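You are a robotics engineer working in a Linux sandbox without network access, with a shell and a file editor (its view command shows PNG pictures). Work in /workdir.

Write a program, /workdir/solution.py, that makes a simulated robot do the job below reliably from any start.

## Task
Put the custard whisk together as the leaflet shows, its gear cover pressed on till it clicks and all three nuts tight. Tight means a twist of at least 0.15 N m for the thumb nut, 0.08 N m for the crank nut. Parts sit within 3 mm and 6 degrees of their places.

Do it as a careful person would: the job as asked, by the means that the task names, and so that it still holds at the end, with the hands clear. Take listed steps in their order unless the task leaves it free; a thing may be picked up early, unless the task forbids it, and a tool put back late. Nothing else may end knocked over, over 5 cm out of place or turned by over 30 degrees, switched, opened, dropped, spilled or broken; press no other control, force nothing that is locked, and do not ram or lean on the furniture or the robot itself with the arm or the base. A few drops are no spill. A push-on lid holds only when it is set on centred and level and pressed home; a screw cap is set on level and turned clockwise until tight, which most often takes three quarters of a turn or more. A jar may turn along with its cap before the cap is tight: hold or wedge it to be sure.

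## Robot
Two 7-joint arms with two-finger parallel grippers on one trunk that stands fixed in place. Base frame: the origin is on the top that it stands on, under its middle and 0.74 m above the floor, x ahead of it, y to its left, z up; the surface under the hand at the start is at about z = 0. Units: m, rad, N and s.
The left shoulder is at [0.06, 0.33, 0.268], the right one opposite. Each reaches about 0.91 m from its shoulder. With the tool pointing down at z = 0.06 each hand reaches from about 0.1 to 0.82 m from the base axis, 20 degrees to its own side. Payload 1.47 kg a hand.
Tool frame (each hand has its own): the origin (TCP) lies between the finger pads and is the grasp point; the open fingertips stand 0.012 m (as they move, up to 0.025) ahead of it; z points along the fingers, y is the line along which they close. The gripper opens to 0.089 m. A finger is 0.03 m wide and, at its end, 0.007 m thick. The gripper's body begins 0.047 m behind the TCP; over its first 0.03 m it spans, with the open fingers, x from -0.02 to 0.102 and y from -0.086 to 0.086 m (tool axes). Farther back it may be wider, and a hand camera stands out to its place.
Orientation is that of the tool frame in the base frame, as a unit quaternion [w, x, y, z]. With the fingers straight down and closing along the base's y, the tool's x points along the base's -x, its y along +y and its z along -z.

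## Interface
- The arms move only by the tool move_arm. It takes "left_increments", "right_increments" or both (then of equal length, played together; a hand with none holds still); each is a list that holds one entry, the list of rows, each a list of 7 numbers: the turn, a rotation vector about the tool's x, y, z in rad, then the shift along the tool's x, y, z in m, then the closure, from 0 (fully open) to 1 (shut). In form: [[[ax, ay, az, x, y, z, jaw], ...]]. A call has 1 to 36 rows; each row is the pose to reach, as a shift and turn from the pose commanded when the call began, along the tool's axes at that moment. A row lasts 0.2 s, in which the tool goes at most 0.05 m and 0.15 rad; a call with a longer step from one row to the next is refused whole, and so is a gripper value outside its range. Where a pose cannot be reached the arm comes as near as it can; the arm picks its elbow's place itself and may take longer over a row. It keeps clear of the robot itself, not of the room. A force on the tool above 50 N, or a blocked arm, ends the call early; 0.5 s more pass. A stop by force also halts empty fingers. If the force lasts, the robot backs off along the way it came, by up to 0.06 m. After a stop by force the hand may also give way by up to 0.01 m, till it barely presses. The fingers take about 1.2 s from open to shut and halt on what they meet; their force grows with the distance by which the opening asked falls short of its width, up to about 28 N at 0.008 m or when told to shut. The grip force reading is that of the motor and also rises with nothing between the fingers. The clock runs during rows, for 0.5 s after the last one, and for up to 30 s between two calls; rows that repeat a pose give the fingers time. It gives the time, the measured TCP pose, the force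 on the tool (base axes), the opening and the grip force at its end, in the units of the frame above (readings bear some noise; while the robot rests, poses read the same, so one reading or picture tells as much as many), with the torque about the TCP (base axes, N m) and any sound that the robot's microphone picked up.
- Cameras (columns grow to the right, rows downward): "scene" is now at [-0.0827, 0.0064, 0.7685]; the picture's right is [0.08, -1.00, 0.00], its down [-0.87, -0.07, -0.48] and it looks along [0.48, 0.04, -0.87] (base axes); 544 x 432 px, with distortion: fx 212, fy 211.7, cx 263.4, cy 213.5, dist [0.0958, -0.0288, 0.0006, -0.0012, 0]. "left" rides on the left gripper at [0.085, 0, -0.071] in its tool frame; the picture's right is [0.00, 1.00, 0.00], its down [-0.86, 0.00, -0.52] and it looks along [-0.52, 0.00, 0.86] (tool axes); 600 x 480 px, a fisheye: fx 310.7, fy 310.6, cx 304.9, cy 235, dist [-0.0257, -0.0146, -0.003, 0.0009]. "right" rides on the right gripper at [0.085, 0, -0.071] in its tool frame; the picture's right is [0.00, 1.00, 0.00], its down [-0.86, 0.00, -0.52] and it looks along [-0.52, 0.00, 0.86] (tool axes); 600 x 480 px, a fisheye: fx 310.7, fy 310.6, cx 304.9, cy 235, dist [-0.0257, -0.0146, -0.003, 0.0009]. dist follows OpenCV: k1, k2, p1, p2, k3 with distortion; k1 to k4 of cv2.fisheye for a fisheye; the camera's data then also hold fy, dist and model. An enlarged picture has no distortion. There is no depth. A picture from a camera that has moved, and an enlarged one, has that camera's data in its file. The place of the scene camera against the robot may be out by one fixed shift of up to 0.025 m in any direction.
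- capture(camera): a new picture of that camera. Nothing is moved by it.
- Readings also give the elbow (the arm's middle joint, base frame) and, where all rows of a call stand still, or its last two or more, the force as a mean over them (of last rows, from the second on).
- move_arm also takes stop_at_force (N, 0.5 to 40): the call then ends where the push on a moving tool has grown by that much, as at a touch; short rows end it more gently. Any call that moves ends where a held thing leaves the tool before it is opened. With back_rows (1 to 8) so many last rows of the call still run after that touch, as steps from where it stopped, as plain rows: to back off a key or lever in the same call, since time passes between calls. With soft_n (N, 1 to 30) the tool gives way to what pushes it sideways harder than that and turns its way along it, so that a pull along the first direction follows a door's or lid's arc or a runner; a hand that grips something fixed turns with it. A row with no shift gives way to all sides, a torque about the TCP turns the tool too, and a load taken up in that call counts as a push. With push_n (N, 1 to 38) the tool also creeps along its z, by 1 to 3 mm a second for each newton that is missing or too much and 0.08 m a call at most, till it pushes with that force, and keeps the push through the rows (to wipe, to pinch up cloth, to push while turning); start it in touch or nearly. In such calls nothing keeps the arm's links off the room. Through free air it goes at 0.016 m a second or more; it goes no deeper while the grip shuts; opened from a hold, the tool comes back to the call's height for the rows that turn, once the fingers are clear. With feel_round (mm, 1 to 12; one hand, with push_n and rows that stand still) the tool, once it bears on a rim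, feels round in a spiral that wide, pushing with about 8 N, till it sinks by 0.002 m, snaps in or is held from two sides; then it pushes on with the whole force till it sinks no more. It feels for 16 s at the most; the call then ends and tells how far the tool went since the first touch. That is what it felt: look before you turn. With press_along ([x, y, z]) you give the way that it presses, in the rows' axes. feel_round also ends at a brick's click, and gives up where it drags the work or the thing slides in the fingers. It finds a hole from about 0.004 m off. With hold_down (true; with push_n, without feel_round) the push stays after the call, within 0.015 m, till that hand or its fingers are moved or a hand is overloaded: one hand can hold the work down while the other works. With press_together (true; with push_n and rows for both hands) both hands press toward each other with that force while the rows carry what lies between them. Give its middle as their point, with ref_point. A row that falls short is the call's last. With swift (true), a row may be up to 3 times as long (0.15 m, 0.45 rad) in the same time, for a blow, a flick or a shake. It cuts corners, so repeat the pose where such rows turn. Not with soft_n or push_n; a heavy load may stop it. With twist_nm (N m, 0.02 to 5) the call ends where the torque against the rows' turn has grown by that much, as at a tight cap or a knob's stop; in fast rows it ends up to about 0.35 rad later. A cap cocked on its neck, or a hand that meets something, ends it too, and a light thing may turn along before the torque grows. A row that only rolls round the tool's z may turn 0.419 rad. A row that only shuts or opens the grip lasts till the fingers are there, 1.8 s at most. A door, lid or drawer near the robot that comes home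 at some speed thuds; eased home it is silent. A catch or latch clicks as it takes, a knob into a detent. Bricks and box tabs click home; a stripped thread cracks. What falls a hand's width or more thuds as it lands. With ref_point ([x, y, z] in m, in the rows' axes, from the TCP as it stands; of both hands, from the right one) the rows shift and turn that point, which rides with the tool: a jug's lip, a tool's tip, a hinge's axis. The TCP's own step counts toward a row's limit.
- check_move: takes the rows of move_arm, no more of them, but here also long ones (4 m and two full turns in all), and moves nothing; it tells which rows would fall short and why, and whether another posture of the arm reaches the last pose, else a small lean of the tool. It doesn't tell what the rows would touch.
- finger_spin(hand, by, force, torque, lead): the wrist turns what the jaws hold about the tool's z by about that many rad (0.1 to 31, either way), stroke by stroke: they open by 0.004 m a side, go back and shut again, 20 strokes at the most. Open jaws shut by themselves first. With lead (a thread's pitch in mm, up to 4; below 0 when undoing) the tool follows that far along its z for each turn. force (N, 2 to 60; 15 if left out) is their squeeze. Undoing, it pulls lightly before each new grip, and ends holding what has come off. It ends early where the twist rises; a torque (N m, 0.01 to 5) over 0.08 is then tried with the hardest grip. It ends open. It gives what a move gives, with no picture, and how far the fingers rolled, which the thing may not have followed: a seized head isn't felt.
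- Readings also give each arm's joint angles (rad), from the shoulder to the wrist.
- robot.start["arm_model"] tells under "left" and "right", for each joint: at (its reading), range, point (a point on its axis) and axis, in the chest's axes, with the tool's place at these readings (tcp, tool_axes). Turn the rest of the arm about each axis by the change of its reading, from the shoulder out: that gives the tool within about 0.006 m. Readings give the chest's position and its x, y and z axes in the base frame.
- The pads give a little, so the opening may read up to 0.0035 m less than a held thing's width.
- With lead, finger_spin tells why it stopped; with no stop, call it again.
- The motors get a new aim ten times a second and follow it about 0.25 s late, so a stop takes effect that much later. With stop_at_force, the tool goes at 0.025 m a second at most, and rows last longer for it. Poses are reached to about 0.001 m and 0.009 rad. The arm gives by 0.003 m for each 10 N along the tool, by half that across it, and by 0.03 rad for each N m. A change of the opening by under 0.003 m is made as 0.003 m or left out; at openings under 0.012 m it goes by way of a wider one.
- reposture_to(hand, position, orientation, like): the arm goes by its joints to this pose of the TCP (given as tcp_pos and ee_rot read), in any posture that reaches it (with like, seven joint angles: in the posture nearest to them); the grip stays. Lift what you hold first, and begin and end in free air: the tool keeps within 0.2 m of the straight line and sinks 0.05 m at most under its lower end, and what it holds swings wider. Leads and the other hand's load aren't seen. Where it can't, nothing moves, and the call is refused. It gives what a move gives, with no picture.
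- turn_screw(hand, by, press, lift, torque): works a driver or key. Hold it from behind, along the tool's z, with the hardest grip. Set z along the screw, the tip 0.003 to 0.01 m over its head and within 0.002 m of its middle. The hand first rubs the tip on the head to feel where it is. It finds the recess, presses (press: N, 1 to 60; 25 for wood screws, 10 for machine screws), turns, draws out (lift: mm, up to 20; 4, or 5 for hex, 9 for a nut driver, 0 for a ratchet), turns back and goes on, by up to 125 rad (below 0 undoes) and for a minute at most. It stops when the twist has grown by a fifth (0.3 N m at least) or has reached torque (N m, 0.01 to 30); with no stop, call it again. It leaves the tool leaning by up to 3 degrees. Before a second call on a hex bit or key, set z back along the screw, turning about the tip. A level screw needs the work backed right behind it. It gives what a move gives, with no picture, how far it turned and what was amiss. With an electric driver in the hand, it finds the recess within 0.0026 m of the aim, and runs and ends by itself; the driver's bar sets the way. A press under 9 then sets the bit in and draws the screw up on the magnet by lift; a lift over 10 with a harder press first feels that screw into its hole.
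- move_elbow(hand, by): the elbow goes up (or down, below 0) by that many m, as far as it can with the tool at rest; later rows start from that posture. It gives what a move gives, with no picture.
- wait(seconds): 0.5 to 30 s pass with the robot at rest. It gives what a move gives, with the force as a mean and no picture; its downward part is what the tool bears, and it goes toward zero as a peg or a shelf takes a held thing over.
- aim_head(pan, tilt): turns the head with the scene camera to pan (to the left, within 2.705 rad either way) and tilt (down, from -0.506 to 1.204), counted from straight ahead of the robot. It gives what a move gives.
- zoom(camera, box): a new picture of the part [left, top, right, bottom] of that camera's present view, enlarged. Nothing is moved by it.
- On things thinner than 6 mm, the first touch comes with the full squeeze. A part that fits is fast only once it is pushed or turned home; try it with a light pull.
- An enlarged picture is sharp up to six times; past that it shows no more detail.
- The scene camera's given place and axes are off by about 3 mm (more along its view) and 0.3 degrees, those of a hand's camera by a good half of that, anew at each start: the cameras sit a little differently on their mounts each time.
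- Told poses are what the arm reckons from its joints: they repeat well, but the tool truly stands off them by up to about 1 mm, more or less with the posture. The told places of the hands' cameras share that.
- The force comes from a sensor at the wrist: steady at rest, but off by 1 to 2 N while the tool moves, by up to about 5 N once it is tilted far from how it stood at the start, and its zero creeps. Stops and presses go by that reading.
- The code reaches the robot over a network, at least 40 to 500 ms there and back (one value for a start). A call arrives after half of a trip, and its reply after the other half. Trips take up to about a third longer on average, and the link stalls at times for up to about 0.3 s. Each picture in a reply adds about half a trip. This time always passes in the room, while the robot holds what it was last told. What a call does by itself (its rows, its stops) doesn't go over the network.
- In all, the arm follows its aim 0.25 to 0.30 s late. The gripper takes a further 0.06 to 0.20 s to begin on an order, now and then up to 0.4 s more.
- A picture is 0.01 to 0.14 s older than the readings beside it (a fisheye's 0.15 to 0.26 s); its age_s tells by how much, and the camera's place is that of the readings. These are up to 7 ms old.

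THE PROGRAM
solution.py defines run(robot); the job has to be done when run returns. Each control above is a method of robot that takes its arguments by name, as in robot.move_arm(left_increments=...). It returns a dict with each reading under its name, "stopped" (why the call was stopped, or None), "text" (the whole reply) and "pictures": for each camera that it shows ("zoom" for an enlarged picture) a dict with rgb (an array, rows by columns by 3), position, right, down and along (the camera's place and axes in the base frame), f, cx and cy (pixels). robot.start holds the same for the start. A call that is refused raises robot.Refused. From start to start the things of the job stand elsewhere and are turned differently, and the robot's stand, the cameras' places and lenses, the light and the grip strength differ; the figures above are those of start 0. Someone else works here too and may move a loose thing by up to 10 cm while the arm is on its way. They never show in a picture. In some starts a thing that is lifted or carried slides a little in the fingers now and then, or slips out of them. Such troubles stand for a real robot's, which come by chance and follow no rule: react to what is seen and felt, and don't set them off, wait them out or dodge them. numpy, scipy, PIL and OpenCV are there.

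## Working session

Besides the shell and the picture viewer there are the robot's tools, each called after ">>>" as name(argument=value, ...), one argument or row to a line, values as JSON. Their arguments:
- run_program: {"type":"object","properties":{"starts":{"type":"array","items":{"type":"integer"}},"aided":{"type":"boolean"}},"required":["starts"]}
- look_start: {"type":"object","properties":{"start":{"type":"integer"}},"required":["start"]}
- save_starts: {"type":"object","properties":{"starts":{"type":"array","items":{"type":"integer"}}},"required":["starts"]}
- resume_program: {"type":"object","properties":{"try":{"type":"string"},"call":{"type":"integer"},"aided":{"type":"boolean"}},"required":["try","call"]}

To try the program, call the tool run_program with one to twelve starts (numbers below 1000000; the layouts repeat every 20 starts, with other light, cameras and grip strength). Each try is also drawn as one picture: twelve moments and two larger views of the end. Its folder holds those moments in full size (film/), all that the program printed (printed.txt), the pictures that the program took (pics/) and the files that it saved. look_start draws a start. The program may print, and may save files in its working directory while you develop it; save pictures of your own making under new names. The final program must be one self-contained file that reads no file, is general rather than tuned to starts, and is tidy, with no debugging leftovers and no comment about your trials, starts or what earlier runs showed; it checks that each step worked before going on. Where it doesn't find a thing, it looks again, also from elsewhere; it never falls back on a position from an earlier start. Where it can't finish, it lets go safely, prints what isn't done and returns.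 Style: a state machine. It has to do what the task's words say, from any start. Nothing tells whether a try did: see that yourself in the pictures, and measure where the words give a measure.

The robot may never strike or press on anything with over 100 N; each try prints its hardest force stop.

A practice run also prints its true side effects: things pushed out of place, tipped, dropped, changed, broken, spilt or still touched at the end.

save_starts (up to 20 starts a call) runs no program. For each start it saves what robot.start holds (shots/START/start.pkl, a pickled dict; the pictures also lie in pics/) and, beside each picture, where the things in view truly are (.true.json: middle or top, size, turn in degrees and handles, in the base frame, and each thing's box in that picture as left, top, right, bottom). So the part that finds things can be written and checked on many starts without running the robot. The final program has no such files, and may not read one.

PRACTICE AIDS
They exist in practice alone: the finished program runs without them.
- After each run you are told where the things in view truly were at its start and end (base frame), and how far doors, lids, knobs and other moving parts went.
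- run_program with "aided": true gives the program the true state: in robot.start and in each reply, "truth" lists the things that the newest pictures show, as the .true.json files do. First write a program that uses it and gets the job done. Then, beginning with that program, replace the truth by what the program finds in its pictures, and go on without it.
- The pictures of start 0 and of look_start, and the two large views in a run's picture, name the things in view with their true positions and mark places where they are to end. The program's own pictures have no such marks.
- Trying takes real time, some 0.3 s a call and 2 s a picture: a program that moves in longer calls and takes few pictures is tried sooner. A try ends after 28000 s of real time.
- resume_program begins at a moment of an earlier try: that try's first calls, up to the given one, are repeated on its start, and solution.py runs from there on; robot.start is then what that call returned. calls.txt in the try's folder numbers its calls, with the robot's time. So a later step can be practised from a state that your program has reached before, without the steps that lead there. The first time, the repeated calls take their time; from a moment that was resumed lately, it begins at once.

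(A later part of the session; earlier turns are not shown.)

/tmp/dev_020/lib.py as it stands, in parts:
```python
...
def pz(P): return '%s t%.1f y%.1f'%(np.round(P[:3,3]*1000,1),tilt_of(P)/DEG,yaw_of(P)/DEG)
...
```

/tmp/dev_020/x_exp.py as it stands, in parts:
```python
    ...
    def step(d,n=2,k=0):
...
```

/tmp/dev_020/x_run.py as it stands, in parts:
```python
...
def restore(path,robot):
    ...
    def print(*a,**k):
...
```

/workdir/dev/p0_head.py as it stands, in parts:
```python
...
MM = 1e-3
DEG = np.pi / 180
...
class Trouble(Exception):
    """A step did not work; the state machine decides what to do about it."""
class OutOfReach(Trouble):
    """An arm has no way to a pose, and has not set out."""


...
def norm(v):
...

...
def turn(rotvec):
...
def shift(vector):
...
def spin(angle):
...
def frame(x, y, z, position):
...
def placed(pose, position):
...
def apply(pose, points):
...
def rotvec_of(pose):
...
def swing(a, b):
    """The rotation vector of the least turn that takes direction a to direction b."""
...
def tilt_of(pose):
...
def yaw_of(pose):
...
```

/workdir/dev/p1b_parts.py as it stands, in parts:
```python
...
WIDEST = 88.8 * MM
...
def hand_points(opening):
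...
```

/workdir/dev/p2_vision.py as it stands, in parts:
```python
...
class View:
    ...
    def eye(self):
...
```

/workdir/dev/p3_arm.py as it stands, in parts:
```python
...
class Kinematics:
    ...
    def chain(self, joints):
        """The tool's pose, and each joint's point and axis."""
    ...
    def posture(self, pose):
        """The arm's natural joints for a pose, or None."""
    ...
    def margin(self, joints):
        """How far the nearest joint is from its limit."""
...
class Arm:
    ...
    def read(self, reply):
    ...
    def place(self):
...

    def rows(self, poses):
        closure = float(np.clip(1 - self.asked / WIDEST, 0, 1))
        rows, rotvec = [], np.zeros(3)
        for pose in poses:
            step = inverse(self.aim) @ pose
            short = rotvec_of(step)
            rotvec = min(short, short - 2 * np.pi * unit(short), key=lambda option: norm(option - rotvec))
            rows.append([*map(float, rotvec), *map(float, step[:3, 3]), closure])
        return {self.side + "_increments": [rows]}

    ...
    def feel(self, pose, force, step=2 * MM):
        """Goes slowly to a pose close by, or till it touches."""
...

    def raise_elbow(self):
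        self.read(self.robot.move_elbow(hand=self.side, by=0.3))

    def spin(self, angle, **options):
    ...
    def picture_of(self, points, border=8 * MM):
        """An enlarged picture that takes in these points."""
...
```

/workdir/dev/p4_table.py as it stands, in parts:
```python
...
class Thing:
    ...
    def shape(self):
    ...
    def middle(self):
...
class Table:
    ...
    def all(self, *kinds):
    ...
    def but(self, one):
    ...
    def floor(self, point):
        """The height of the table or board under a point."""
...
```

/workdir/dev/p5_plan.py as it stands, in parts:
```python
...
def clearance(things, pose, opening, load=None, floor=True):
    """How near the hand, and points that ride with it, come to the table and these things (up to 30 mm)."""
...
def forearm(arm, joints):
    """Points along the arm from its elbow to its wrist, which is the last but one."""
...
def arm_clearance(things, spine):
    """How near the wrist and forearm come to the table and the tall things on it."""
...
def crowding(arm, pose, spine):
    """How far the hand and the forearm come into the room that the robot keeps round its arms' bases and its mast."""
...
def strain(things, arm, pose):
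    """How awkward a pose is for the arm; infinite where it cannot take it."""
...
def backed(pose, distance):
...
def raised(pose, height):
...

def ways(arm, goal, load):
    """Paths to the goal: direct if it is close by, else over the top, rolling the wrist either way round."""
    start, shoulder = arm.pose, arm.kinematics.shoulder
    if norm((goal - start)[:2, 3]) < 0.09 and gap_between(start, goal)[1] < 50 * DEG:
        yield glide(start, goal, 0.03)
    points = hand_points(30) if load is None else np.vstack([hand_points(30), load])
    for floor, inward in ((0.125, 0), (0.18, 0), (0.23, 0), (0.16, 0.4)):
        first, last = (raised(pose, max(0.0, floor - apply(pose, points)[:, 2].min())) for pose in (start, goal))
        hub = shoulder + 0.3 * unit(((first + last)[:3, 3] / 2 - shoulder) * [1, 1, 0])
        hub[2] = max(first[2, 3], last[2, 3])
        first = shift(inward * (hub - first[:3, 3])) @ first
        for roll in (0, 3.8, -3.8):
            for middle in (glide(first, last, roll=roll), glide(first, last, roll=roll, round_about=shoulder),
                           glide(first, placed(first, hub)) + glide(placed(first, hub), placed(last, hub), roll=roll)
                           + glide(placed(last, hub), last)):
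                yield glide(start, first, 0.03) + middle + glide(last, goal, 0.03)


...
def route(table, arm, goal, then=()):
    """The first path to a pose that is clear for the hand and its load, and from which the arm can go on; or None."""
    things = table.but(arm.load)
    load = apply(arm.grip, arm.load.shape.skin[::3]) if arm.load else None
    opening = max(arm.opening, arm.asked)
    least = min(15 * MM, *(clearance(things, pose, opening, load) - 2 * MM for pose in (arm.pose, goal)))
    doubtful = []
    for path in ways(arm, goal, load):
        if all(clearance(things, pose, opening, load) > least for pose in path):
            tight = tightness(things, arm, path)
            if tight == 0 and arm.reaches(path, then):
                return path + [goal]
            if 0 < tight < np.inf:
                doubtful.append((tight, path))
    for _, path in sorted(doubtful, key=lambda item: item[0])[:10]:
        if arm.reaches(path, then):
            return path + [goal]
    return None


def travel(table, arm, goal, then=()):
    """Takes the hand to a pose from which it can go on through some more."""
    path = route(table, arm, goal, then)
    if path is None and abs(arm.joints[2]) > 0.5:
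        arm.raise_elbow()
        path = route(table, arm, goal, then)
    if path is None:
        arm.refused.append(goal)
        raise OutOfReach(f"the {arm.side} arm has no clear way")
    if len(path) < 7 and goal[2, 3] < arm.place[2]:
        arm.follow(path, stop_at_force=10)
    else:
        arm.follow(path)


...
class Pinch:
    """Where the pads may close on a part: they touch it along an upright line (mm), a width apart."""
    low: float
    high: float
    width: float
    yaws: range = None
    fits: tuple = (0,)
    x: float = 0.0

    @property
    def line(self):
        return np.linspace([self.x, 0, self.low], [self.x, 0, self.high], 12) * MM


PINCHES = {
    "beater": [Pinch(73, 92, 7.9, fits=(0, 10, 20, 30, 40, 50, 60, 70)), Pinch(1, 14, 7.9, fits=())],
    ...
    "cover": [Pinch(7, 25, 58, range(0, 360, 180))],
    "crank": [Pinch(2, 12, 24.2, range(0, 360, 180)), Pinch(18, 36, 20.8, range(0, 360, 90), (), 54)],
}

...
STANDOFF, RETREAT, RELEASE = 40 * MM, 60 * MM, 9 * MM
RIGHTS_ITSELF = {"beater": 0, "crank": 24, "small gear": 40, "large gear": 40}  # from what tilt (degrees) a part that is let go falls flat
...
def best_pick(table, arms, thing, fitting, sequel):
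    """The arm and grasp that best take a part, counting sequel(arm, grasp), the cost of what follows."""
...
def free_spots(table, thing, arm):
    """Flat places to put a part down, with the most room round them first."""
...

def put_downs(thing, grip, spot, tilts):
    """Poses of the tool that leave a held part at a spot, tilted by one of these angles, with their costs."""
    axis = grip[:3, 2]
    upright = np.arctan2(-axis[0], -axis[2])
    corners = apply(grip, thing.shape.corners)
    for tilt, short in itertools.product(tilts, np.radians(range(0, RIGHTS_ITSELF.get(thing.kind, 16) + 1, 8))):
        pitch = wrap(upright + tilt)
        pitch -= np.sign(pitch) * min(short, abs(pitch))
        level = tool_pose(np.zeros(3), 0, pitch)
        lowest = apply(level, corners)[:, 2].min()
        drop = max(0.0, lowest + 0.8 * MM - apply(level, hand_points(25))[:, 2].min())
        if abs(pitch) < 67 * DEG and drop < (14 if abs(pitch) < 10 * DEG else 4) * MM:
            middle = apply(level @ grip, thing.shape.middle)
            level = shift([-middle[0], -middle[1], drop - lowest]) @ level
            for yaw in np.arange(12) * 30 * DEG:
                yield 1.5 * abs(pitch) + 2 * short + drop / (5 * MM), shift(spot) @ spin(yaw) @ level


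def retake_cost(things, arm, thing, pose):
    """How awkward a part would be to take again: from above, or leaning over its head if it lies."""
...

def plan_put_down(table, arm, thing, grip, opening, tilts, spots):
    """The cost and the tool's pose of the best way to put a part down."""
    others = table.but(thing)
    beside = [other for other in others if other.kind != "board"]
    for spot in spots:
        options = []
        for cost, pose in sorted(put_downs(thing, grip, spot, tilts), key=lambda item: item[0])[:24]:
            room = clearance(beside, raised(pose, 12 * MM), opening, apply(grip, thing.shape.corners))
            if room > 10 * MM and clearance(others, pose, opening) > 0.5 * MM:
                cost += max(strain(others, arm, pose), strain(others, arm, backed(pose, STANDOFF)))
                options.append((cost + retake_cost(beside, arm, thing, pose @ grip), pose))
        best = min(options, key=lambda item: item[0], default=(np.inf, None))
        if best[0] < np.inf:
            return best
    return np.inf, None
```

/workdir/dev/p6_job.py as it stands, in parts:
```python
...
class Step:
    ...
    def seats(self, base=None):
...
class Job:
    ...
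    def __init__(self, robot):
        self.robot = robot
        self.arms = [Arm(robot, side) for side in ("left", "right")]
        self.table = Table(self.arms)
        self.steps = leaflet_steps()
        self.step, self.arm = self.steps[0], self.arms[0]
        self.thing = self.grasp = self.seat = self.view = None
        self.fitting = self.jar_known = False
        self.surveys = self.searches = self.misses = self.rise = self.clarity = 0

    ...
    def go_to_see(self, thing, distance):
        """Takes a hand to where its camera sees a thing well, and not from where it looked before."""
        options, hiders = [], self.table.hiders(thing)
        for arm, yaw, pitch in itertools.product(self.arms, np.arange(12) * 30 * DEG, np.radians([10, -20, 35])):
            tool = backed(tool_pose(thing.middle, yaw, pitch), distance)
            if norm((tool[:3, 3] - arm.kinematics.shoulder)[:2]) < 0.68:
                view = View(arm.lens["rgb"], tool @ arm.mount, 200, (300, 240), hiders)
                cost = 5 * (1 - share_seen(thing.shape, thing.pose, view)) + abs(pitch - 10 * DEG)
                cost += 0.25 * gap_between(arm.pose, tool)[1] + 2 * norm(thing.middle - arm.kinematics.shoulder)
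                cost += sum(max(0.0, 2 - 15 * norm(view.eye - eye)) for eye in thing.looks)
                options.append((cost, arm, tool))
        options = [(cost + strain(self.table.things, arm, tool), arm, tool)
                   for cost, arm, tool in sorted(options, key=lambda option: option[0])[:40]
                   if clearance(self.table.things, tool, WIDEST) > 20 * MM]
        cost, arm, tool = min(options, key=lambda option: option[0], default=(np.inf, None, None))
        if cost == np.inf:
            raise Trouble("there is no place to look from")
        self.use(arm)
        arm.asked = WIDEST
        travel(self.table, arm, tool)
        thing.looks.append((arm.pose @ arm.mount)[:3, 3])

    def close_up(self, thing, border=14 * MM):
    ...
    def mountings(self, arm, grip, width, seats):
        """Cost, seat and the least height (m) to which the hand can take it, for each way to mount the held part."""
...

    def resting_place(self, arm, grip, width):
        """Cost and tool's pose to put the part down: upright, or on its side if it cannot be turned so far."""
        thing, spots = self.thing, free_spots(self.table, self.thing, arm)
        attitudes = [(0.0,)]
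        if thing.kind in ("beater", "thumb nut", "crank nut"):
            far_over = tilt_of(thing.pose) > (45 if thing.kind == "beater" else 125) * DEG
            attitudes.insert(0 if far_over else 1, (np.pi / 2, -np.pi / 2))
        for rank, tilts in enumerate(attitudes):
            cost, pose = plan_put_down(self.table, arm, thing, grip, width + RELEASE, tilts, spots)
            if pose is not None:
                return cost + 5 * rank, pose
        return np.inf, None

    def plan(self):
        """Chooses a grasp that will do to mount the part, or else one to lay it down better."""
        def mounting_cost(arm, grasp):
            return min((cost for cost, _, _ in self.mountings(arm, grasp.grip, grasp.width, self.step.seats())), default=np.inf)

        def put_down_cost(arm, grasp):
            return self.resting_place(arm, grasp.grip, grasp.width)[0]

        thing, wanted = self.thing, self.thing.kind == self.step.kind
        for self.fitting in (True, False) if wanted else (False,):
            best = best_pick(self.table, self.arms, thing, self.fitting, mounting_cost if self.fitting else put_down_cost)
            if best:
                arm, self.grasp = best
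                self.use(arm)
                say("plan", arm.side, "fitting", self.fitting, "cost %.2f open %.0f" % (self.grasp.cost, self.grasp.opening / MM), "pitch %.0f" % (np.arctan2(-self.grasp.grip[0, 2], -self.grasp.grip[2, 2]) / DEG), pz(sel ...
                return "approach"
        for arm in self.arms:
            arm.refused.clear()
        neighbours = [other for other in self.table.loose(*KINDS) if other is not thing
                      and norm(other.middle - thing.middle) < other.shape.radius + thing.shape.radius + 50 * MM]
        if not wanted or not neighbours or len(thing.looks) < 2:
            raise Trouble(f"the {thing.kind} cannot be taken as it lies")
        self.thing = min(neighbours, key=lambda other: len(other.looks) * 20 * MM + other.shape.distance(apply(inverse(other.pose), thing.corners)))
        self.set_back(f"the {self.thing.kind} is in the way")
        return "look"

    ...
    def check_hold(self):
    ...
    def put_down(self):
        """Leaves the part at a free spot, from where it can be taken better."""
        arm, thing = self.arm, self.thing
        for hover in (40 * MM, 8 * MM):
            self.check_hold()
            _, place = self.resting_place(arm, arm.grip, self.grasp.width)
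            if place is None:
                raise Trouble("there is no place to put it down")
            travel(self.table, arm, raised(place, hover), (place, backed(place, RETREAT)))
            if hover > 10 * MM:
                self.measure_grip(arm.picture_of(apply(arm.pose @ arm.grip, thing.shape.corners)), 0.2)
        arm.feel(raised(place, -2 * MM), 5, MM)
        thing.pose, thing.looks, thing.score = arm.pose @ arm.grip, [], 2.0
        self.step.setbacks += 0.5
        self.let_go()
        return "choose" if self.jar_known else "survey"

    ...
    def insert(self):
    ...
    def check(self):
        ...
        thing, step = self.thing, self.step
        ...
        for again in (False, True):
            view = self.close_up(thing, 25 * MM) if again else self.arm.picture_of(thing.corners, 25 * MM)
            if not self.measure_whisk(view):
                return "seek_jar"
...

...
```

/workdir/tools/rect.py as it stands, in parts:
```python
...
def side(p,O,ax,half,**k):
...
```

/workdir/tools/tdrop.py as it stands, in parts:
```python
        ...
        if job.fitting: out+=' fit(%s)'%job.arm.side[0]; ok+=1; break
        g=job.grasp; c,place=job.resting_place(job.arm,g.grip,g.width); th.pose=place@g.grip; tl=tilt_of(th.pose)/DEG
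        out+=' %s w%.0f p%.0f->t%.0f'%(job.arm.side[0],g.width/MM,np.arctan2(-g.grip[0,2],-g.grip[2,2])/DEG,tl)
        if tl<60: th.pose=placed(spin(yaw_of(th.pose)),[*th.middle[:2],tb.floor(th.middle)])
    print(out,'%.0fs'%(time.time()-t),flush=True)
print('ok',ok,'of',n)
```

```bash
cd /workdir; cp -r dev /tmp/dev_021b; python3 - <<'E'
import re
def sub(f,a,b,n=1):
    s=open(f).read(); assert s.count(a)==n,(f,a,s.count(a)); open(f,'w').write(s.replace(a,b))
sub('dev/p3_arm.py','''    def raise_elbow(self):
        self.read(self.robot.move_elbow(hand=self.side, by=0.3))
''','''    def take_posture(self, joints):
        pose = self.kinematics.chain(joints)[0]
        x, y, z, w = Rotation.from_matrix(pose[:3, :3]).as_quat().tolist()
        if self.read(self.robot.reposture_to(hand=self.side, position=pose[:3, 3].tolist(), orientation=[w, x, y, z],
                                             like=joints.tolist()))["stopped"]:
            raise Trouble(f"the {self.side} arm was stopped")
''')
sub('dev/p3_arm.py','''    def rows(self, poses):''','''    @property
    def burden(self):
        """Points of the held part in the tool's frame."""
        return apply(self.grip, self.load.shape.skin[::3]) if self.load else np.zeros((0, 3))

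    def rows(self, poses):''')
sub('dev/p5_plan.py','''def ways(arm, goal, load):''','''def ways(arm, goal):''')
sub('dev/p5_plan.py','''    points = hand_points(30) if load is None else np.vstack([hand_points(30), load])
''','''    points = np.vstack([hand_points(30), arm.burden])
''')
sub('dev/p5_plan.py','''    things = table.but(arm.load)
    load = apply(arm.grip, arm.load.shape.skin[::3]) if arm.load else None
    opening = max(arm.opening, arm.asked)
''','''    things, load, opening = table.but(arm.load), arm.burden, max(arm.opening, arm.asked)
''')
sub('dev/p5_plan.py','for path in ways(arm, goal, load):','for path in ways(arm, goal):')
sub('dev/p5_plan.py','''def travel(table, arm, goal, then=()):
    """Takes the hand to a pose from which it can go on through some more."""
    path = route(table, arm, goal, then)
    if path is None and abs(arm.joints[2]) > 0.5:
        arm.raise_elbow()
''','''def unwinding(things, arm):
    """Clear tracks of the joints to a natural posture: all together, the arm's first, or the wrist's first."""
    def clear(joints):
        pose, spine = arm.kinematics.chain(joints)[0], forearm(arm, joints)
        return min(clearance(things, pose, WIDEST, arm.burden), arm_clearance(things, spine)) > 25 * MM and (
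            crowding(arm, pose, spine) == 0)

    for facing, first in itertools.product((0.0, -0.7, 0.7), (range(7), range(4), range(4, 7))):
        natural = np.array([facing, -0.5, 0, 2.1, 0, 1.3, 0])
        halfway = np.where(np.isin(range(7), first), natural, arm.joints)
        track = np.vstack([np.linspace(a, b, int(np.ceil(norm(b - a) / 0.15)) + 1)[1:]
                           for a, b in ((arm.joints, halfway), (halfway, natural))])
        if all(map(clear, track)):
            yield track


def unwind(table, arm):
    """Takes an arm whose elbow has sunk, or whose wrist has turned over, back to a natural posture."""
    arm.feel(raised(arm.pose, max(0.0, 0.25 - arm.place[2])), 15, 10 * MM)
    for track in unwinding(table.but(arm.load), arm):
        with suppress(arm.robot.Refused):
            for joints in track[::-6][::-1]:
                arm.take_posture(joints)
            return


def travel(table, arm, goal, then=()):
    """Takes the hand to a pose from which it can go on through some more."""
    path = route(table, arm, goal, then)
    if path is None and max(abs(arm.joints[2]), abs(arm.joints[4])) > 1.0:
        unwind(table, arm)
''')
sub('dev/p0_head.py','"""An arm has no way to a pose, and has not set out."""','"""An arm has no way to a pose; it is still in free air."""')
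sub('dev/p6_job.py','''            view = self.close_up(thing, 25 * MM) if again else self.arm.picture_of(thing.corners, 25 * MM)
''','''            at_hand = not again and norm(self.arm.place - thing.middle) < 0.15
            view = self.arm.picture_of(thing.corners, 25 * MM) if at_hand else self.close_up(thing, 25 * MM)
''')
sub('dev/p6_job.py','''                   for cost, arm, tool in sorted(options, key=lambda option: option[0])[:40]
                   if clearance''','''                   for cost, arm, tool in options if clearance''')
E
cat > /tmp/tu.py <<'E'
exec(open('/workdir/dev/lib.py').read())
import collections
C=collections.Counter()
for run in sorted(glob.glob('/workdir/runs/02*')):
    seen=set()
    for f in sorted(glob.glob(f'{run}/ck/*.pkl')):
        job,state=restore(f,None)
        if not job.table.all('leaflet'): continue
        for a in job.arms:
            key=(a.side,*np.round(a.joints/0.5))
            if max(abs(a.joints[2]),abs(a.joints[4]))>1.0 and key not in seen:
                seen.add(key)
                q0=a.joints.copy()
                if a.place[2]<0.25:
                    q=a.joints.copy(); P=a.pose
                    for h in np.linspace(0,0.25-a.place[2],8):
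                        tgt=raised(a.kinematics.chain(q0)[0],h)
                        for _ in range(6):
                            tool,points,axes=a.kinematics.chain(q); e=np.r_[tgt[:3,3]-tool[:3,3],0.3*rotvec_of(tgt@tool.T)]
                            J=np.vstack([np.cross(axes,tool[:3,3]-points).T,0.3*axes.T]); q=q+J.T@np.linalg.solve(J@J.T+1e-3*np.eye(6),e)
                    a.joints=q
                t=time.time(); tr=next(unwinding(job.table.but(a.load),a),None)
                C[tr is not None]+=1
                if tr is None: print(run[-11:],f[-8:-4],a.side,np.round(a.joints,1),np.round(a.place*1000),a.load and a.load.kind)
                else: C[('facing',tr[-1][0])]+=1
print(C)
a=job.arms[0]
for fa in (0,-0.7,0.7): print(pz(a.kinematics.chain([fa,-0.5,0,2.1,0,1.3,0])[0]), job.table.all('leaflet')[0].pose[:3,3])
E
OMP_NUM_THREADS=1 python3 /tmp/tu.py
```

```text
020_start47 0044 left [ 1.3 -0.3 -1.   2.5  0.9  1.4 -2.3] [294.  54. 200.] beater
020_start47 0047 left [ 1.4 -0.3 -1.1  2.5  0.9  1.4 -2.3] [296.  54. 122.] beater
020_start47 0051 left [ 1.3 -0.2 -1.2  2.4  0.9  1.5 -2.4] [327. 102. 120.] None
020_start50 0073 left [ 0.3 -0.4  1.   2.5 -0.7  1.2  2.1] [319.  74. 131.] None
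020_start50 0138 right [-1.1 -0.7  2.   1.3  0.7  1.5  0.9] [210. 256.  69.] None
020_start50 0145 right [-1.5 -0.5  2.2  1.5  0.4  1.3 -0.8] [375. 156. 180.] thumb nut
020_start50 0148 right [-1.4 -0.5  2.2  1.5  0.4  1.3 -0.8] [375. 156. 148.] thumb nut
020_start50 0157 right [-1.3 -0.8  1.8  1.5  0.8  1.5  1.4] [374. 157. 122.] None
020_start50 0193 right [-2.1 -0.4  1.9  1.7  0.4  1.3 -0.5] [ 588. -337.   68.] None
020_start50 0218 right [-1.6  0.4  2.2  2.2 -0.3  1.2  0.3] [ 438. -161.  100.] None
020_start50 0351 right [-1.  -0.7  1.6  1.8  0.7  1.4  1.2] [378.  68. 162.] None
020_start50 0353 right [-1.  -0.7  1.6  1.8  0.7  1.4  1.2] [378.  67. 223.] None
020_start51 0071 left [ 0.  -0.8  1.1  2.6 -0.5  0.7 -1.5] [333.  38. 130.] None
020_start51 0082 left [-0.9 -0.5  0.8  2.3  0.4  1.2  0.6] [435. 354.  74.] None
020_start51 0134 left [-0.7 -0.5  1.7  1.8  0.4  1.5 -0.7] [ 234. -104.   98.] None
020_start51 0174 right [ 2.2 -0.4 -1.3  2.  -0.4  1.2 -0.5] [394. -24. 180.] small gear
020_start51 0179 right [ 2.2 -0.4 -1.3  2.  -0.4  1.2 -0.5] [394. -24. 124.] small gear
020_start51 0186 right [ 2.1 -1.1 -1.5  1.5 -0.7  1.7 -1.6] [ 595. -309.   95.] None
020_start51 0236 left [-0.7  0.6  1.8  2.  -0.6  1.4 -0.4] [396.  13. 205.] None
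020_start51 0305 right [ 1.7  0.2 -1.8  2.   0.2  1.2  1.4] [ 525. -316.   71.] None
020_start51 0329 right [ 0.9  0.4 -1.2  1.8  0.6  1.6  0.6] [ 524. -345.   75.] crank nut
020_start51 0338 right [ 0.   0.4 -0.7  1.8  0.9  1.8 -2.4] [ 520. -399.   62.] None
020_start52 0091 left [ 0.8 -0.1 -1.2  2.  -0.   1.4  0.2] [456. 471. 179.] None
020_start52 0094 left [ 0.7 -0.5 -0.9  2.2 -0.4  1.2  1.3] [434. 458.  72.] None
020_start52 0098 left [ 0.7 -0.5 -0.9  2.2 -0.4  1.2  1.3] [434. 457.  78.] bridge
020_start52 0417 right [-1.4 -0.8  2.   1.3  0.7  1.5 -0.8] [375. 196. 194.] cover
020_start52 0422 right [-1.4 -0.8  2.   1.3  0.7  1.5 -0.8] [376. 196. 127.] cover
020_start52 0467 right [-1.5 -0.7  2.1  1.3  0.6  1.5 -0.8] [376. 195. 202.] crank nut
020_start52 0477 right [-1.3 -0.9  1.7  1.3  0.9  1.6  1.2] [376. 196. 160.] None
020_start53 0028 left [ 0.6 -0.6 -1.1  2.  -0.3  1.6 -2. ] [329. 600. 301.] None
020_start53 0058 left [ 0.4 -0.5 -1.1  2.  -0.2  1.5 -2.1] [328. 600. 302.] None
020_start53 0082 left [ 1.1 -0.8  0.1  3.  -1.2  0.8 -1.3] [289.  78. 206.] beater
020_start53 0088 left [ 1.2 -0.6  0.2  2.8 -1.1  1.1 -1.2] [285.  72. 122.] beater
020_start53 0093 left [ 1.3 -0.6  0.3  2.8 -0.9  1.2 -1.1] [233.  70. 127.] None
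020_start53 0193 left [ 1.2 -0.9  0.6  2.7 -0.1  1.7  2.1] [ 96. 186.  61.] None
020_start53 0207 left [ 1.3 -1.2 -1.1  2.4 -0.3  1.5 -1.5] [345. 292.  90.] None
020_start53 0240 left [ 0.8 -1.  -1.1  2.  -0.6  1.7 -1.7] [330. 600. 300.] None
020_start53 0268 right [ 0.1 -0.4  1.1  2.1  0.3  1.2 -1.4] [180.  79.  67.] None
020_start53 0275 right [-0.2  0.   1.2  2.  -0.   1.2 -0.5] [310.  74. 179.] small gear
020_start53 0281 right [-0.4  0.1  1.4  2.  -0.1  1.2 -0.9] [310.  74. 162.] small gear
020_start53 0284 right [-0.4  0.1  1.4  2.  -0.1  1.2 -1. ] [310.  75. 123.] small gear
020_start53 0285 right [-0.1  0.   1.2  2.  -0.1  1.2 -0.5] [310.  74. 124.] small gear
020_start53 0306 right [-0.2 -0.2  1.1  2.1  0.2  1.2 -0.7] [308.  37. 146.] large gear
020_start53 0318 left [ 0.3 -0.3  1.1  2.1  0.2  1.2  0.8] [ 108. -109.   74.] None
020_start53 0322 left [ 0.3 -0.3  1.1  2.1  0.2  1.1  0.8] [ 112. -109.   80.] cover
020_start53 0325 left [-0.8  0.9  2.1  2.2 -0.7  1.5 -0.1] [309.  37. 193.] cover
020_start53 0330 left [-0.9  0.9  2.1  2.2 -0.7  1.5 -0.1] [309.  36. 122.] cover
020_start53 0339 left [-1.9  1.6  2.3  1.9 -1.   2.2 -1.3] [327. 601. 301.] None
020_start53 0342 right [-0.1 -1.1 -0.9  2.6 -0.1  1.7 -1.8] [ 189. -450.   62.] None
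020_start55 0124 left [-0.2 -0.3  0.9  2.1  0.2  1.2 -0.7] [362.  24. 147.] thumb nut
020_start55 0140 left [ 0.7 -0.7 -1.2  2.  -0.4  1.6 -1.9] [331. 601. 298.] None
020_start55 0223 left [ 0.3 -0.4 -1.   2.  -0.1  1.5 -2.2] [330. 600. 300.] None
021_start44 0121 left [ 1.8 -0.8 -1.8  1.3 -0.7  1.7  0.4] [534. 614. 112.] None
021_start44 0127 left [ 1.8 -0.9 -1.7  1.5 -0.9  1.7 -0.5] [542. 594. 178.] None
021_start44 0130 left [ 1.5 -0.8 -1.6  1.6 -0.7  1.5  0.5] [521. 608.  89.] None
021_start44 0137 left [ 1.7 -0.4 -1.   2.2 -0.4  1.2  1.7] [409. 102. 178.] bridge
021_start44 0143 left [ 1.7 -0.4 -1.   2.2 -0.4  1.2  1.7] [411. 104. 127.] bridge
021_start44 0149 left [ 1.3 -0.6 -1.2  2.1 -0.4  1.3  1.4] [458. 324. 109.] None
021_start44 0152 left [ 1.4 -0.8 -1.1  2.2 -0.7  1.4  0.6] [452. 314.  81.] None
021_start44 0160 left [ 2.4 -0.8 -1.3  2.  -0.7  1.4 -0.3] [391.  20. 184.] thumb nut
021_start44 0163 left [ 2.4 -0.8 -1.3  2.  -0.7  1.4 -0.3] [391.  17. 150.] thumb nut
021_start44 0165 left [ 2.4 -0.7 -1.3  2.  -0.7  1.4 -0.3] [391.  17. 130.] thumb nut
021_start44 0170 left [ 2.5 -0.9 -1.3  2.  -0.8  1.5 -2.9] [395.  16. 119.] None
021_start44 0178 left [ 2.2 -0.3 -1.3  2.  -0.3  1.2  0.1] [394.  16. 123.] None
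021_start44 0180 left [ 2.2 -0.3 -1.3  2.  -0.3  1.2  0.1] [393.  16. 184.] None
021_start44 0184 left [ 1.6 -0.7 -1.2  2.1 -0.9  1.4 -1.4] [498. 335.  96.] None
021_start44 0188 left [ 1.  -0.4 -1.   2.2 -0.2  1.   2.4] [500. 357.  68.] None
021_start44 0200 left [ 1.5 -0.6 -1.3  2.  -0.6  1.5 -0.1] [470. 369. 202.] None
021_start44 0203 left [ 1.5 -0.6 -1.2  2.1 -0.6  1.5 -0. ] [448. 342. 110.] None
021_start44 0206 left [ 1.2 -0.5 -1.2  2.1 -0.4  1.4  0.8] [444. 355.  78.] None
021_start44 0222 left [ 1.4 -0.7 -1.1  2.2 -0.7  1.5 -0.4] [428. 332. 115.] None
021_start44 0225 left [ 1.3 -0.9 -1.   2.3 -0.7  1.5 -1. ] [422. 344.  84.] None
021_start44 0238 left [ 1.  -0.6 -0.8  2.3 -0.4  1.3  0.9] [424. 349. 105.] None
021_start44 0244 left [ 1.3 -0.6 -1.   2.2 -0.6  1.5 -0.5] [429. 333. 117.] None
021_start44 0247 left [ 1.8 -0.3 -1.9  1.8 -0.   1.7  0.6] [447. 362.  76.] None
021_start44 0259 left [ 2.2  0.8 -1.9  2.3 -0.   1.2  1.7] [419. 298.  83.] None
021_start44 0275 left [ 2.3  0.6 -2.1  2.2  0.5  1.3  1.2] [429. 188. 183.] thumb nut
021_start44 0278 left [ 2.3  0.6 -2.1  2.2  0.5  1.3  1.2] [429. 188. 149.] thumb nut
021_start44 0288 left [ 1.9  1.1 -2.   2.2  0.9  1.7  2.5] [427. 187. 133.] None
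021_start44 0295 left [ 2.5  0.4 -2.2  2.2  0.2  1.2 -1.3] [427. 172. 192.] None
021_start44 0301 left [ 2.2  0.6 -2.1  2.2  0.5  1.3 -0.9] [428. 187. 122.] None
021_start44 0303 left [ 2.2  0.6 -2.1  2.2  0.6  1.3 -0.9] [428. 187. 181.] None
021_start44 0378 left [ 1.8  1.1 -1.7  1.4  0.9  1.8 -1.2] [ 387. -112.  203.] None
021_start44 0413 left [ 2.8  0.7 -1.8  2.   0.6  1.4 -0.7] [ 194. -102.   67.] None
021_start44 0417 left [ 2.8  0.5 -1.8  2.   0.6  1.3 -0.6] [ 194. -106.   72.] cover
021_start44 0420 left [ 2.6  0.4 -2.1  2.2  0.4  1.2 -1.5] [411. 101. 194.] cover
021_start44 0426 left [ 2.6  0.4 -2.1  2.2  0.4  1.2 -1.5] [410.  99. 125.] cover
021_start44 0428 left [ 2.6  0.4 -2.1  2.2  0.4  1.2 -1.5] [410. 100. 121.] cover
021_start49 0167 right [ 0.9 -0.1  0.5  2.2 -0.7  0.7 -1.8] [200. 168.  81.] None
021_start49 0416 right [ 0.   0.3 -0.5  1.9  0.9  1.7 -2.3] [ 520. -371.   65.] None
021_start56 0043 left [-0.2 -0.9  1.3  2.5 -0.3  0.4 -1.6] [359. -22. 208.] beater
021_start56 0048 left [-0.1 -0.7  1.2  2.5 -0.7  0.6 -1.4] [358. -23. 103.] beater
021_start56 0050 left [ 0.1 -0.7  1.2  2.5 -0.6  0.7 -1.3] [305. -27. 132.] None
021_start59 0068 left [-0.4 -1.1  1.3  2.7 -0.6 -0.1 -1.5] [377. -24. 203.] beater
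021_start59 0089 left [-0.4 -1.4  1.6  2.6  1.7  0.2  2.9] [376. -23. 123.] beater
021_start59 0093 left [-0.2 -0.9  1.7  2.5  2.1 -0.3  2.4] [320.  -7. 120.] None
021_start59 0100 left [ 1.4 -0.8 -1.6  1.5  2.6 -1.6  1.3] [329. 600. 302.] None
021_start59 0100 right [ 2.7 -0.7 -1.5  1.8 -0.8  1.6 -0.2] [391.  -8. 170.] None
021_start59 0109 left [ 1.7 -1.1 -0.9  2.4  2.5 -1.6 -2.3] [262. 344.  97.] None
021_start59 0113 left [ 1.7 -1.1 -0.9  2.4  2.5 -1.6 -2.3] [257. 345. 103.] beater
021_start59 0168 left [ 1.5 -0.7 -1.8  1.5  2.7 -1.6  1.2] [329. 600. 300.] None
021_start59 0194 left [ 1.7 -0.5 -2.3  1.4  3.  -1.6  1. ] [329. 600. 300.] None
021_start59 0206 right [ 2.5 -0.8 -1.7  1.8  0.1  1.2  1.5] [416.  37. 206.] beater
021_start59 0214 right [ 2.6 -0.9 -1.8  1.6  0.   1.4  1.4] [453.   6. 142.] None
021_start59 0245 left [ 1.8 -0.4 -2.4  1.3  3.1 -1.7  0.9] [329. 600. 337.] None
021_start67 0045 left [ 1.2 -0.3 -1.   2.5  1.   1.4 -2.3] [294.  54. 200.] beater
021_start67 0048 left [ 1.3 -0.3 -1.   2.5  0.9  1.4 -2.3] [296.  54. 121.] beater
021_start67 0052 left [ 1.3 -0.1 -1.2  2.4  0.9  1.6 -2.4] [327. 101. 119.] None
021_start67 0255 left [-0.4 -0.4  1.7  2.  -0.   1.   1.1] [ 225. -155.   91.] None
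021_start67 0261 left [-0.3 -0.2  1.6  2.  -0.1  1.   0.8] [ 248. -135.  183.] large gear
021_start67 0263 left [-0.3 -0.3  1.5  2.  -0.1  1.   0.8] [ 233. -135.  220.] None
021_start73 0028 left [ 0.3 -0.4 -1.   2.  -0.1  1.5 -2.2] [330. 600. 300.] None
021_start73 0158 right [-0.2 -0.2  0.1  2.4  0.3  0.3  2.7] [ 573. -404.  104.] None
021_start73 0226 left [ 0.8 -0.8  0.4  2.9 -1.   0.8  1.9] [295.  73. 215.] beater
021_start73 0229 left [ 0.8 -0.8  0.4  2.9 -1.   0.7  1.8] [295.  73. 127.] beater
021_start73 0231 left [ 0.8 -0.8  0.4  2.9 -1.   0.8  1.8] [295.  74. 102.] beater
021_start73 0233 left [ 1.  -0.8  0.5  2.9 -0.8  1.   1.9] [244.  76. 132.] None
021_start73 0253 left [ 1.8 -0.5 -0.8  2.3 -0.4  1.2 -0.4] [309.  35. 125.] bridge
021_start73 0400 right [ 0.1 -0.4  1.1  2.1  0.3  1.2 -1.4] [180.  81.  68.] None
021_start73 0407 right [-0.3 -0.   1.3  2.   0.   1.2 -0.6] [310.  70. 179.] small gear
021_start73 0410 right [-0.3  0.   1.3  2.  -0.   1.2 -0.5] [310.  73. 161.] small gear
021_start73 0412 right [-0.2  0.   1.3  2.  -0.   1.2 -0.5] [311.  73. 124.] small gear
021_start73 0428 right [-0.5 -0.4  1.3  2.1  0.4  1.2  0.2] [307.  35. 235.] large gear
021_start73 0446 left [-0.  -0.6  1.3  2.1  0.5  1.3  0.5] [ 109. -108.   74.] None
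021_start73 0450 left [ 0.1 -0.5  1.3  2.1  0.4  1.2  0.6] [ 114. -107.   80.] cover
021_start73 0470 right [-0.1 -1.1 -0.9  2.6 -0.1  1.7 -1.8] [ 189. -450.   62.] None
021_start74 0080 left [ 0.8  0.3 -1.2  1.8  0.2  1.4 -0.5] [501. 482. 180.] None
021_start74 0083 left [ 1.5  0.3 -1.9  2.1  0.3  1.2 -0.1] [478. 480.  94.] None
021_start74 0087 left [ 1.4  0.3 -1.9  2.1  0.3  1.2 -0.1] [477. 481. 100.] bridge
021_start74 0091 left [ 2.6  0.5 -2.1  2.2  0.5  1.3 -1.3] [387.  89. 178.] bridge
021_start74 0102 left [ 2.2  0.9 -2.6  2.5  0.3  1.5 -1.1] [296. 400. 111.] None
021_start74 0104 left [ 2.2  0.8 -2.5  2.5  0.3  1.5 -1.1] [303. 397. 151.] None
021_start74 0110 left [ 1.8  0.1 -2.   2.   0.2  1.4  0.3] [483. 359. 112.] None
021_start74 0113 left [ 2.   0.4 -2.2  2.2  0.4  1.2 -0. ] [470. 353.  82.] None
021_start74 0121 left [ 2.3 -0.2 -1.4  2.  -0.2  1.2 -0.8] [387.  -0. 182.] thumb nut
021_start74 0124 left [ 2.3 -0.2 -1.4  2.  -0.2  1.2 -0.8] [386.   0. 148.] thumb nut
021_start74 0126 left [ 2.3 -0.2 -1.4  2.  -0.2  1.2 -0.8] [386.  -0. 129.] thumb nut
021_start74 0131 left [ 2.4 -0.4 -1.4  2.  -0.4  1.2 -0.2] [386.   1. 121.] None
021_start74 0133 left [ 2.4 -0.4 -1.4  2.  -0.4  1.2 -0.2] [386.   0. 182.] None
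021_start74 0243 left [-0.  -0.5  1.3  2.2  0.1  1.   0.7] [ 215. -111.   91.] None
Counter({False: 140, True: 132, ('facing', np.float64(-0.7)): 70, ('facing', np.float64(0.7)): 62})
[443.1 330.  396.4] t166.1 y180.0 [0.53 0.08 0.  ]
[353.  576.8 396.4] t166.1 y-139.9 [0.53 0.08 0.  ]
[353.   83.2 396.4] t166.1 y139.9 [0.53 0.08 0.  ]
```

```bash
cd /workdir; cat > /tmp/tu2.py <<'E'
exec(open('/workdir/dev/lib.py').read())
import collections
S=[]
for run in sorted(glob.glob('/workdir/runs/02*')):
    seen=set()
    for f in sorted(glob.glob(f'{run}/ck/*.pkl')):
        job,state=restore(f,None)
        if not job.table.all('leaflet'): continue
        for a in job.arms:
            key=(a.side,*np.round(a.joints/1.0))
            if max(abs(a.joints[2]),abs(a.joints[4]))>1.0 and key not in seen:
                seen.add(key); S.append((run[-11:]+f[-9:-4],job,a,a.joints.copy()))
print(len(S))
def rise(a,q0,z):
    q=q0.copy(); P=a.kinematics.chain(q0)[0]
    for h in np.linspace(0,max(0,z-P[2,3]),8):
        tgt=raised(P,h)
        for _ in range(4):
            tool,points,axes=a.kinematics.chain(q); e=np.r_[tgt[:3,3]-tool[:3,3],0.3*rotvec_of(tgt@tool.T)]
            J=np.vstack([np.cross(axes,tool[:3,3]-points).T,0.3*axes.T]); q=q+J.T@np.linalg.solve(J@J.T+1e-3*np.eye(6),e)
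    return q
for z,rest in ((0.22,(-0.5,0,2.5,0,1.1,0)),(0.22,(-0.7,0,2.7,0,1.1,0)),(0.22,(-0.7,0,2.7,0,0.7,0))):
    C=collections.Counter(); fails=[]
    for name,job,a,q0 in S:
        q=rise(a,q0,z); things=job.table.but(a.load); ok=False
        for facing,first in itertools.product((-0.7,0,0.7),(range(7),range(4),range(4,7))):
            nat=np.r_[facing,rest]; half=np.where(np.isin(range(7),first),nat,q)
            track=np.vstack([np.linspace(x,y,int(np.ceil(norm(y-x)/0.2))+1)[1:] for x,y in ((q,half),(half,nat))]); why=None
            for j in track:
                pose,spine=a.kinematics.chain(j)[0],forearm(a,j)
                if crowding(a,pose,spine)>0: why='crowd'
                elif arm_clearance(things,spine)<25*MM: why='arm %s'%('hi' if spine[-1,2]>0.45 else 'lo')
                elif clearance(things,pose,WIDEST,a.burden)<25*MM: why='hand %s'%('hi' if pose[2,3]>0.3 else 'lo')
                if why: break
            C[why or ('ok',facing,len(first))]+=1
            if not why: ok=True; break
        if not ok: fails.append(name[4:]+a.side[0])
    print(z,rest,pz(a.kinematics.chain(np.r_[0,rest])[0]),len(fails),dict(C)); print(fails[:14])
E
OMP_NUM_THREADS=1 python3 /tmp/tu2.py
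```

```text
210
0.22 (-0.5, 0, 2.5, 0, 1.1, 0) [395.5 330.  234.9] t177.6 y179.9 36 {('ok', -0.7, 7): 152, 'hand lo': 78, ('ok', -0.7, 4): 13, 'crowd': 175, 'arm hi': 108, ('ok', 0, 7): 3, 'hand hi': 19, ('ok', 0, 4): 1, ('ok', 0.7, 7): 5}
['start50/0138r', 'start50/0236r', 'start51/0134l', 'start51/0186r', 'start51/0228l', 'start52/0417r', 'start52/0477r', 'start52/0479r', 'start53/0028l', 'start53/0058l', 'start53/0193l', 'start53/0240l', 'start53/0325l', 'start44/0121l']
0.22 (-0.7, 0, 2.7, 0, 1.1, 0) [341.3 330.  210.5] t177.6 y179.9 35 {('ok', -0.7, 7): 153, 'hand lo': 91, ('ok', -0.7, 4): 16, 'crowd': 192, 'arm hi': 62, 'hand hi': 6, ('ok', 0, 7): 4, ('ok', -0.7, 3): 1, ('ok', 0.7, 7): 1}
['start50/0138r', 'start50/0236r', 'start50/0285r', 'start51/0134l', 'start51/0186r', 'start51/0228l', 'start52/0417r', 'start52/0477r', 'start52/0479r', 'start53/0028l', 'start53/0058l', 'start53/0193l', 'start53/0318l', 'start53/0325l']
0.22 (-0.7, 0, 2.7, 0, 0.7, 0) [429.3 330.  263.3] t154.7 y180.0 35 {('ok', -0.7, 7): 149, 'hand lo': 91, ('ok', -0.7, 4): 19, 'crowd': 193, 'hand hi': 12, 'arm hi': 62, ('ok', 0, 7): 2, ('ok', 0, 4): 2, ('ok', -0.7, 3): 2, ('ok', 0.7, 7): 1}
['start50/0138r', 'start50/0236r', 'start51/0134l', 'start51/0186r', 'start51/0228l', 'start52/0417r', 'start52/0477r', 'start52/0479r', 'start53/0028l', 'start53/0058l', 'start53/0193l', 'start53/0318l', 'start53/0325l', 'start44/0121l']
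```

```bash
cd /workdir; python3 - <<'E'
s=open('dev/p5_plan.py').read()
a=s.index('def unwinding('); b=s.index('def travel(')
s=s[:a]+'''def unwinding(things, arm):
    """Tracks of the joints to their natural posture that have room all round, the straightest first."""
    def room(joints):
        pose, spine = arm.kinematics.chain(joints)[0], forearm(arm, joints)
        return min(clearance(things, pose, WIDEST, arm.burden), arm_clearance(things, spine),
                   25 * MM - crowding(arm, pose, spine), 25 * MM + arm.kinematics.margin(joints))

    natural, chance = np.array([-0.7, -0.7, 0, 2.7, 0, 1.1, 0]), np.random.default_rng(0)
    least = room(arm.joints) - 3 * MM
    for spread in np.linspace(0, 1, 150):
        shares = np.linspace(0, 1, 30)[1:, None]
        track = arm.joints + (natural - arm.joints) * shares + spread * chance.normal(size=7) * np.sin(np.pi * shares)
        if all(room(joints) > least for joints in track):
            yield track


def unwind(table, arm):
    """Takes an arm whose elbow has sunk, or whose wrist has turned over, back to its natural posture."""
    arm.feel(raised(arm.pose, max(0.0, 0.22 - arm.place[2])), 15, 10 * MM)
    for track in itertools.islice(unwinding(table.but(arm.load), arm), 3):
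        with suppress(arm.robot.Refused):
            for joints in track[::-4][::-1]:
                arm.take_posture(joints)
            return


'''+s[b:]
open('dev/p5_plan.py','w').write(s)
s=open('/tmp/tu2.py').read(); s=s[:s.index('for z,rest in')]+'''
fails=[]; T=[]
for name,job,a,q0 in S:
    a.joints=rise(a,q0,0.22); t=time.time(); tr=next(unwinding(job.table.but(a.load),a),None); T.append(time.time()-t)
    if tr is None: fails.append(name[4:]+a.side[0])
print(len(fails),fails,np.percentile(T,(50,90,100)))
'''
open('/tmp/tu3.py','w').write(s)
E
OMP_NUM_THREADS=1 python3 /tmp/tu3.py
```

```text
210
0 [] [0.06 0.15 0.82]
```

```bash
cd /workdir; python3 - <<'E'
def sub(f,a,b,n=1):
    s=open(f).read(); assert s.count(a)==n,(f,a,s.count(a)); open(f,'w').write(s.replace(a,b))
P='dev/p5_plan.py'; J='dev/p6_job.py'
sub(P,'''    "crank": [Pinch(2, 12, 24.2, range(0, 360, 180)), Pinch(18, 36, 20.8, range(0, 360, 90), (), 54)],
''','''    "crank": [Pinch(2, 12, 24.2, range(0, 360, 180)), Pinch(18, 36, 20.8, range(0, 360, 90), (), 54),
              Pinch(1, 7, 12.6, range(0, 360, 180), (), 28)],
''')
sub(P,'''def put_downs(thing, grip, spot, tilts):
    """Poses of the tool that leave a held part at a spot, tilted by one of these angles, with their costs."""
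''','''def manners(thing):
    """How a part may be put down, in classes from best to worst: by what tilts, and whether roughly.

    It is stood upright, or laid on its side if it cannot be turned so far; at worst it is merely moved."""
    tilt, wanted = tilt_of(thing.pose), [(0.0,)]
    if thing.kind in ("beater", "thumb nut", "crank nut"):
        far_over = tilt > (45 if thing.kind == "beater" else 125) * DEG
        wanted.insert(0 if far_over else 1, (np.pi / 2, -np.pi / 2))
    return [*([(tilts, rough) for tilts in wanted] for rough in (False, True)), [((tilt, -tilt), True)]]


def put_downs(thing, grip, spot, tilts, rough):
    """Poses of the tool that leave a held part at a spot, tilted by one of these angles, with their costs."""
''')
sub(P,'''    for tilt, short in itertools.product(tilts, np.radians(range(0, RIGHTS_ITSELF.get(thing.kind, 16) + 1, 8))):
''','''    most_short = RIGHTS_ITSELF.get(thing.kind, 16) * (1.7 if rough else 1)
    for tilt, short in itertools.product(tilts, np.radians(np.arange(0, most_short + 1, 8))):
''')
sub(P,'drop < (14 if abs(pitch) < 10 * DEG else 4) * MM','drop < (14 if rough or abs(pitch) < 10 * DEG else 4) * MM')
s=open(P).read(); a=s.index('def plan_put_down(')
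s=s[:a]+'''def plan_put_down(table, arm, thing, grip, opening, choices):
    """The cost and the tool's pose of the best way to put a part down, in the first of these manners that will do."""
    others = table.but(thing)
    beside = [other for other in others if other.kind != "board"]
    for (rank, manner), spot in itertools.product(enumerate(choices), free_spots(table, thing, arm)):
        options = []
        for cost, pose in sorted(put_downs(thing, grip, spot, *manner), key=lambda item: item[0])[:24]:
            room = clearance(beside, raised(pose, 12 * MM), opening, apply(grip, thing.shape.corners))
            if room > 10 * MM and clearance(others, pose, opening) > 0.5 * MM:
                cost += max(strain(others, arm, pose), strain(others, arm, backed(pose, STANDOFF)))
                options.append((cost + 5 * rank + retake_cost(beside, arm, thing, pose @ grip), pose))
        best = min(options, key=lambda item: item[0], default=(np.inf, None))
        if best[0] < np.inf:
            return best
    return np.inf, None


'''
open(P,'w').write(s)
s=open(J).read(); a=s.index('    def resting_place('); b=s.index('            if best:\n')
s=s[:a]+'''    def plan(self):
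        """Chooses a grasp that will do to mount the part, or else one to lay it down better."""
        def mounting_cost(arm, grasp):
            return min((cost for cost, _, _ in self.mountings(arm, grasp.grip, grasp.width, self.step.seats())), default=np.inf)

        def put_down_cost(arm, grasp):
            return plan_put_down(self.table, arm, thing, grasp.grip, grasp.width + RELEASE, self.manners)[0]

        thing, wanted = self.thing, self.thing.kind == self.step.kind
        for self.manners in [[]] * wanted + manners(thing):
            self.fitting = not self.manners
            best = best_pick(self.table, self.arms, thing, self.fitting, mounting_cost if self.fitting else put_down_cost)
'''+s[b:]
open(J,'w').write(s)
sub(J,'''        arm, thing = self.arm, self.thing
        for hover in (40 * MM, 8 * MM):
            self.check_hold()
            _, place = self.resting_place(arm, arm.grip, self.grasp.width)
''','''        arm, thing = self.arm, self.thing
        choices = self.manners + sum(manners(thing), [])
        for hover in (40 * MM, 8 * MM):
            self.check_hold()
            _, place = plan_put_down(self.table, arm, thing, arm.grip, self.grasp.width + RELEASE, choices)
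''')
sub(J,'''        self.thing = self.grasp = self.seat = self.view = None
''','''        self.thing = self.grasp = self.manners = self.seat = self.view = None
''')
sub('tools/tdrop.py',"c,place=job.resting_place(job.arm,g.grip,g.width);","c,place=plan_put_down(tb,job.arm,th,g.grip,g.width+RELEASE,job.manners);")
sub('tools/tdrop.py',"out+=' %s w%.0f p%.0f->t%.0f'%(job.arm.side[0],","out+=' %s%s w%.0f p%.0f->t%.0f'%(job.arm.side[0],' rough'*job.manners[0][1],")
sub('tools/tdrop.py',"        if tl<60: th.pose=placed(spin(yaw_of(th.pose)),[*th.middle[:2],tb.floor(th.middle)])","""        if tl<60: th.pose=placed(spin(yaw_of(th.pose)),[*th.middle[:2],tb.floor(th.middle)])
        elif 'nut' in kind and tl<120:
            m=th.middle; R2=turn(swing(th.pose[:3,2],th.pose[:3,2]*[1,1,0]))@placed(th.pose,[0,0,0])
            th.pose=shift([*m[:2],tb.floor(m)-apply(R2,th.shape.corners-th.shape.middle)[:,2].min()])@R2@shift(-th.shape.middle)""")
E
grep -n resting_place -r dev tools; export OMP_NUM_THREADS=1; (python3 tools/tdrop.py 021_start58 330 crank 153 6 > /tmp/a.txt 2>&1 &  python3 tools/tdrop.py 021_start58 380 "crank nut" 180 6 > /tmp/b.txt 2>&1; wait); cat /tmp/a.txt /tmp/b.txt
```

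```text
Still running in the background as job /tmp/bash_jobs.1000/330ebd05a301 (pid 20519).
```

```bash
cat /tmp/a.txt /tmp/b.txt
```

```text
crank at [ 527. -173.] y152: r rough w24 p150->t153 r rough w24 p-150->t153 r rough w24 p-150->t153 r rough w24 p-150->t153 430s
crank nut at [330. 498.] y52: l w23 p-160->t106 l w23 p-70->t16 fit(l) 24s
crank nut at [ 527. -173.] y152: r rough w23 p-180->t114 r w23 p-70->t16 fit(r) 63s
crank nut at [472. -70.] y-162: r rough w23 p-180->t114 l w23 p90->t90 r w23 p-70->t16 fit(r) 137s
crank nut at [248. 328.] y109: l rough w23 p-160->t114 l w23 p-60->t16 fit(l) 85s
crank nut at [ 304. -359.] y145: r w23 p-170->t106 r w23 p-70->t16 fit(r) 13s
crank nut at [ 192. -225.] y-90: l rough w23 p-180->t114 r w23 p110->t90 r w23 p-70->t16 fit(r) 55s
ok 6 of 6
```

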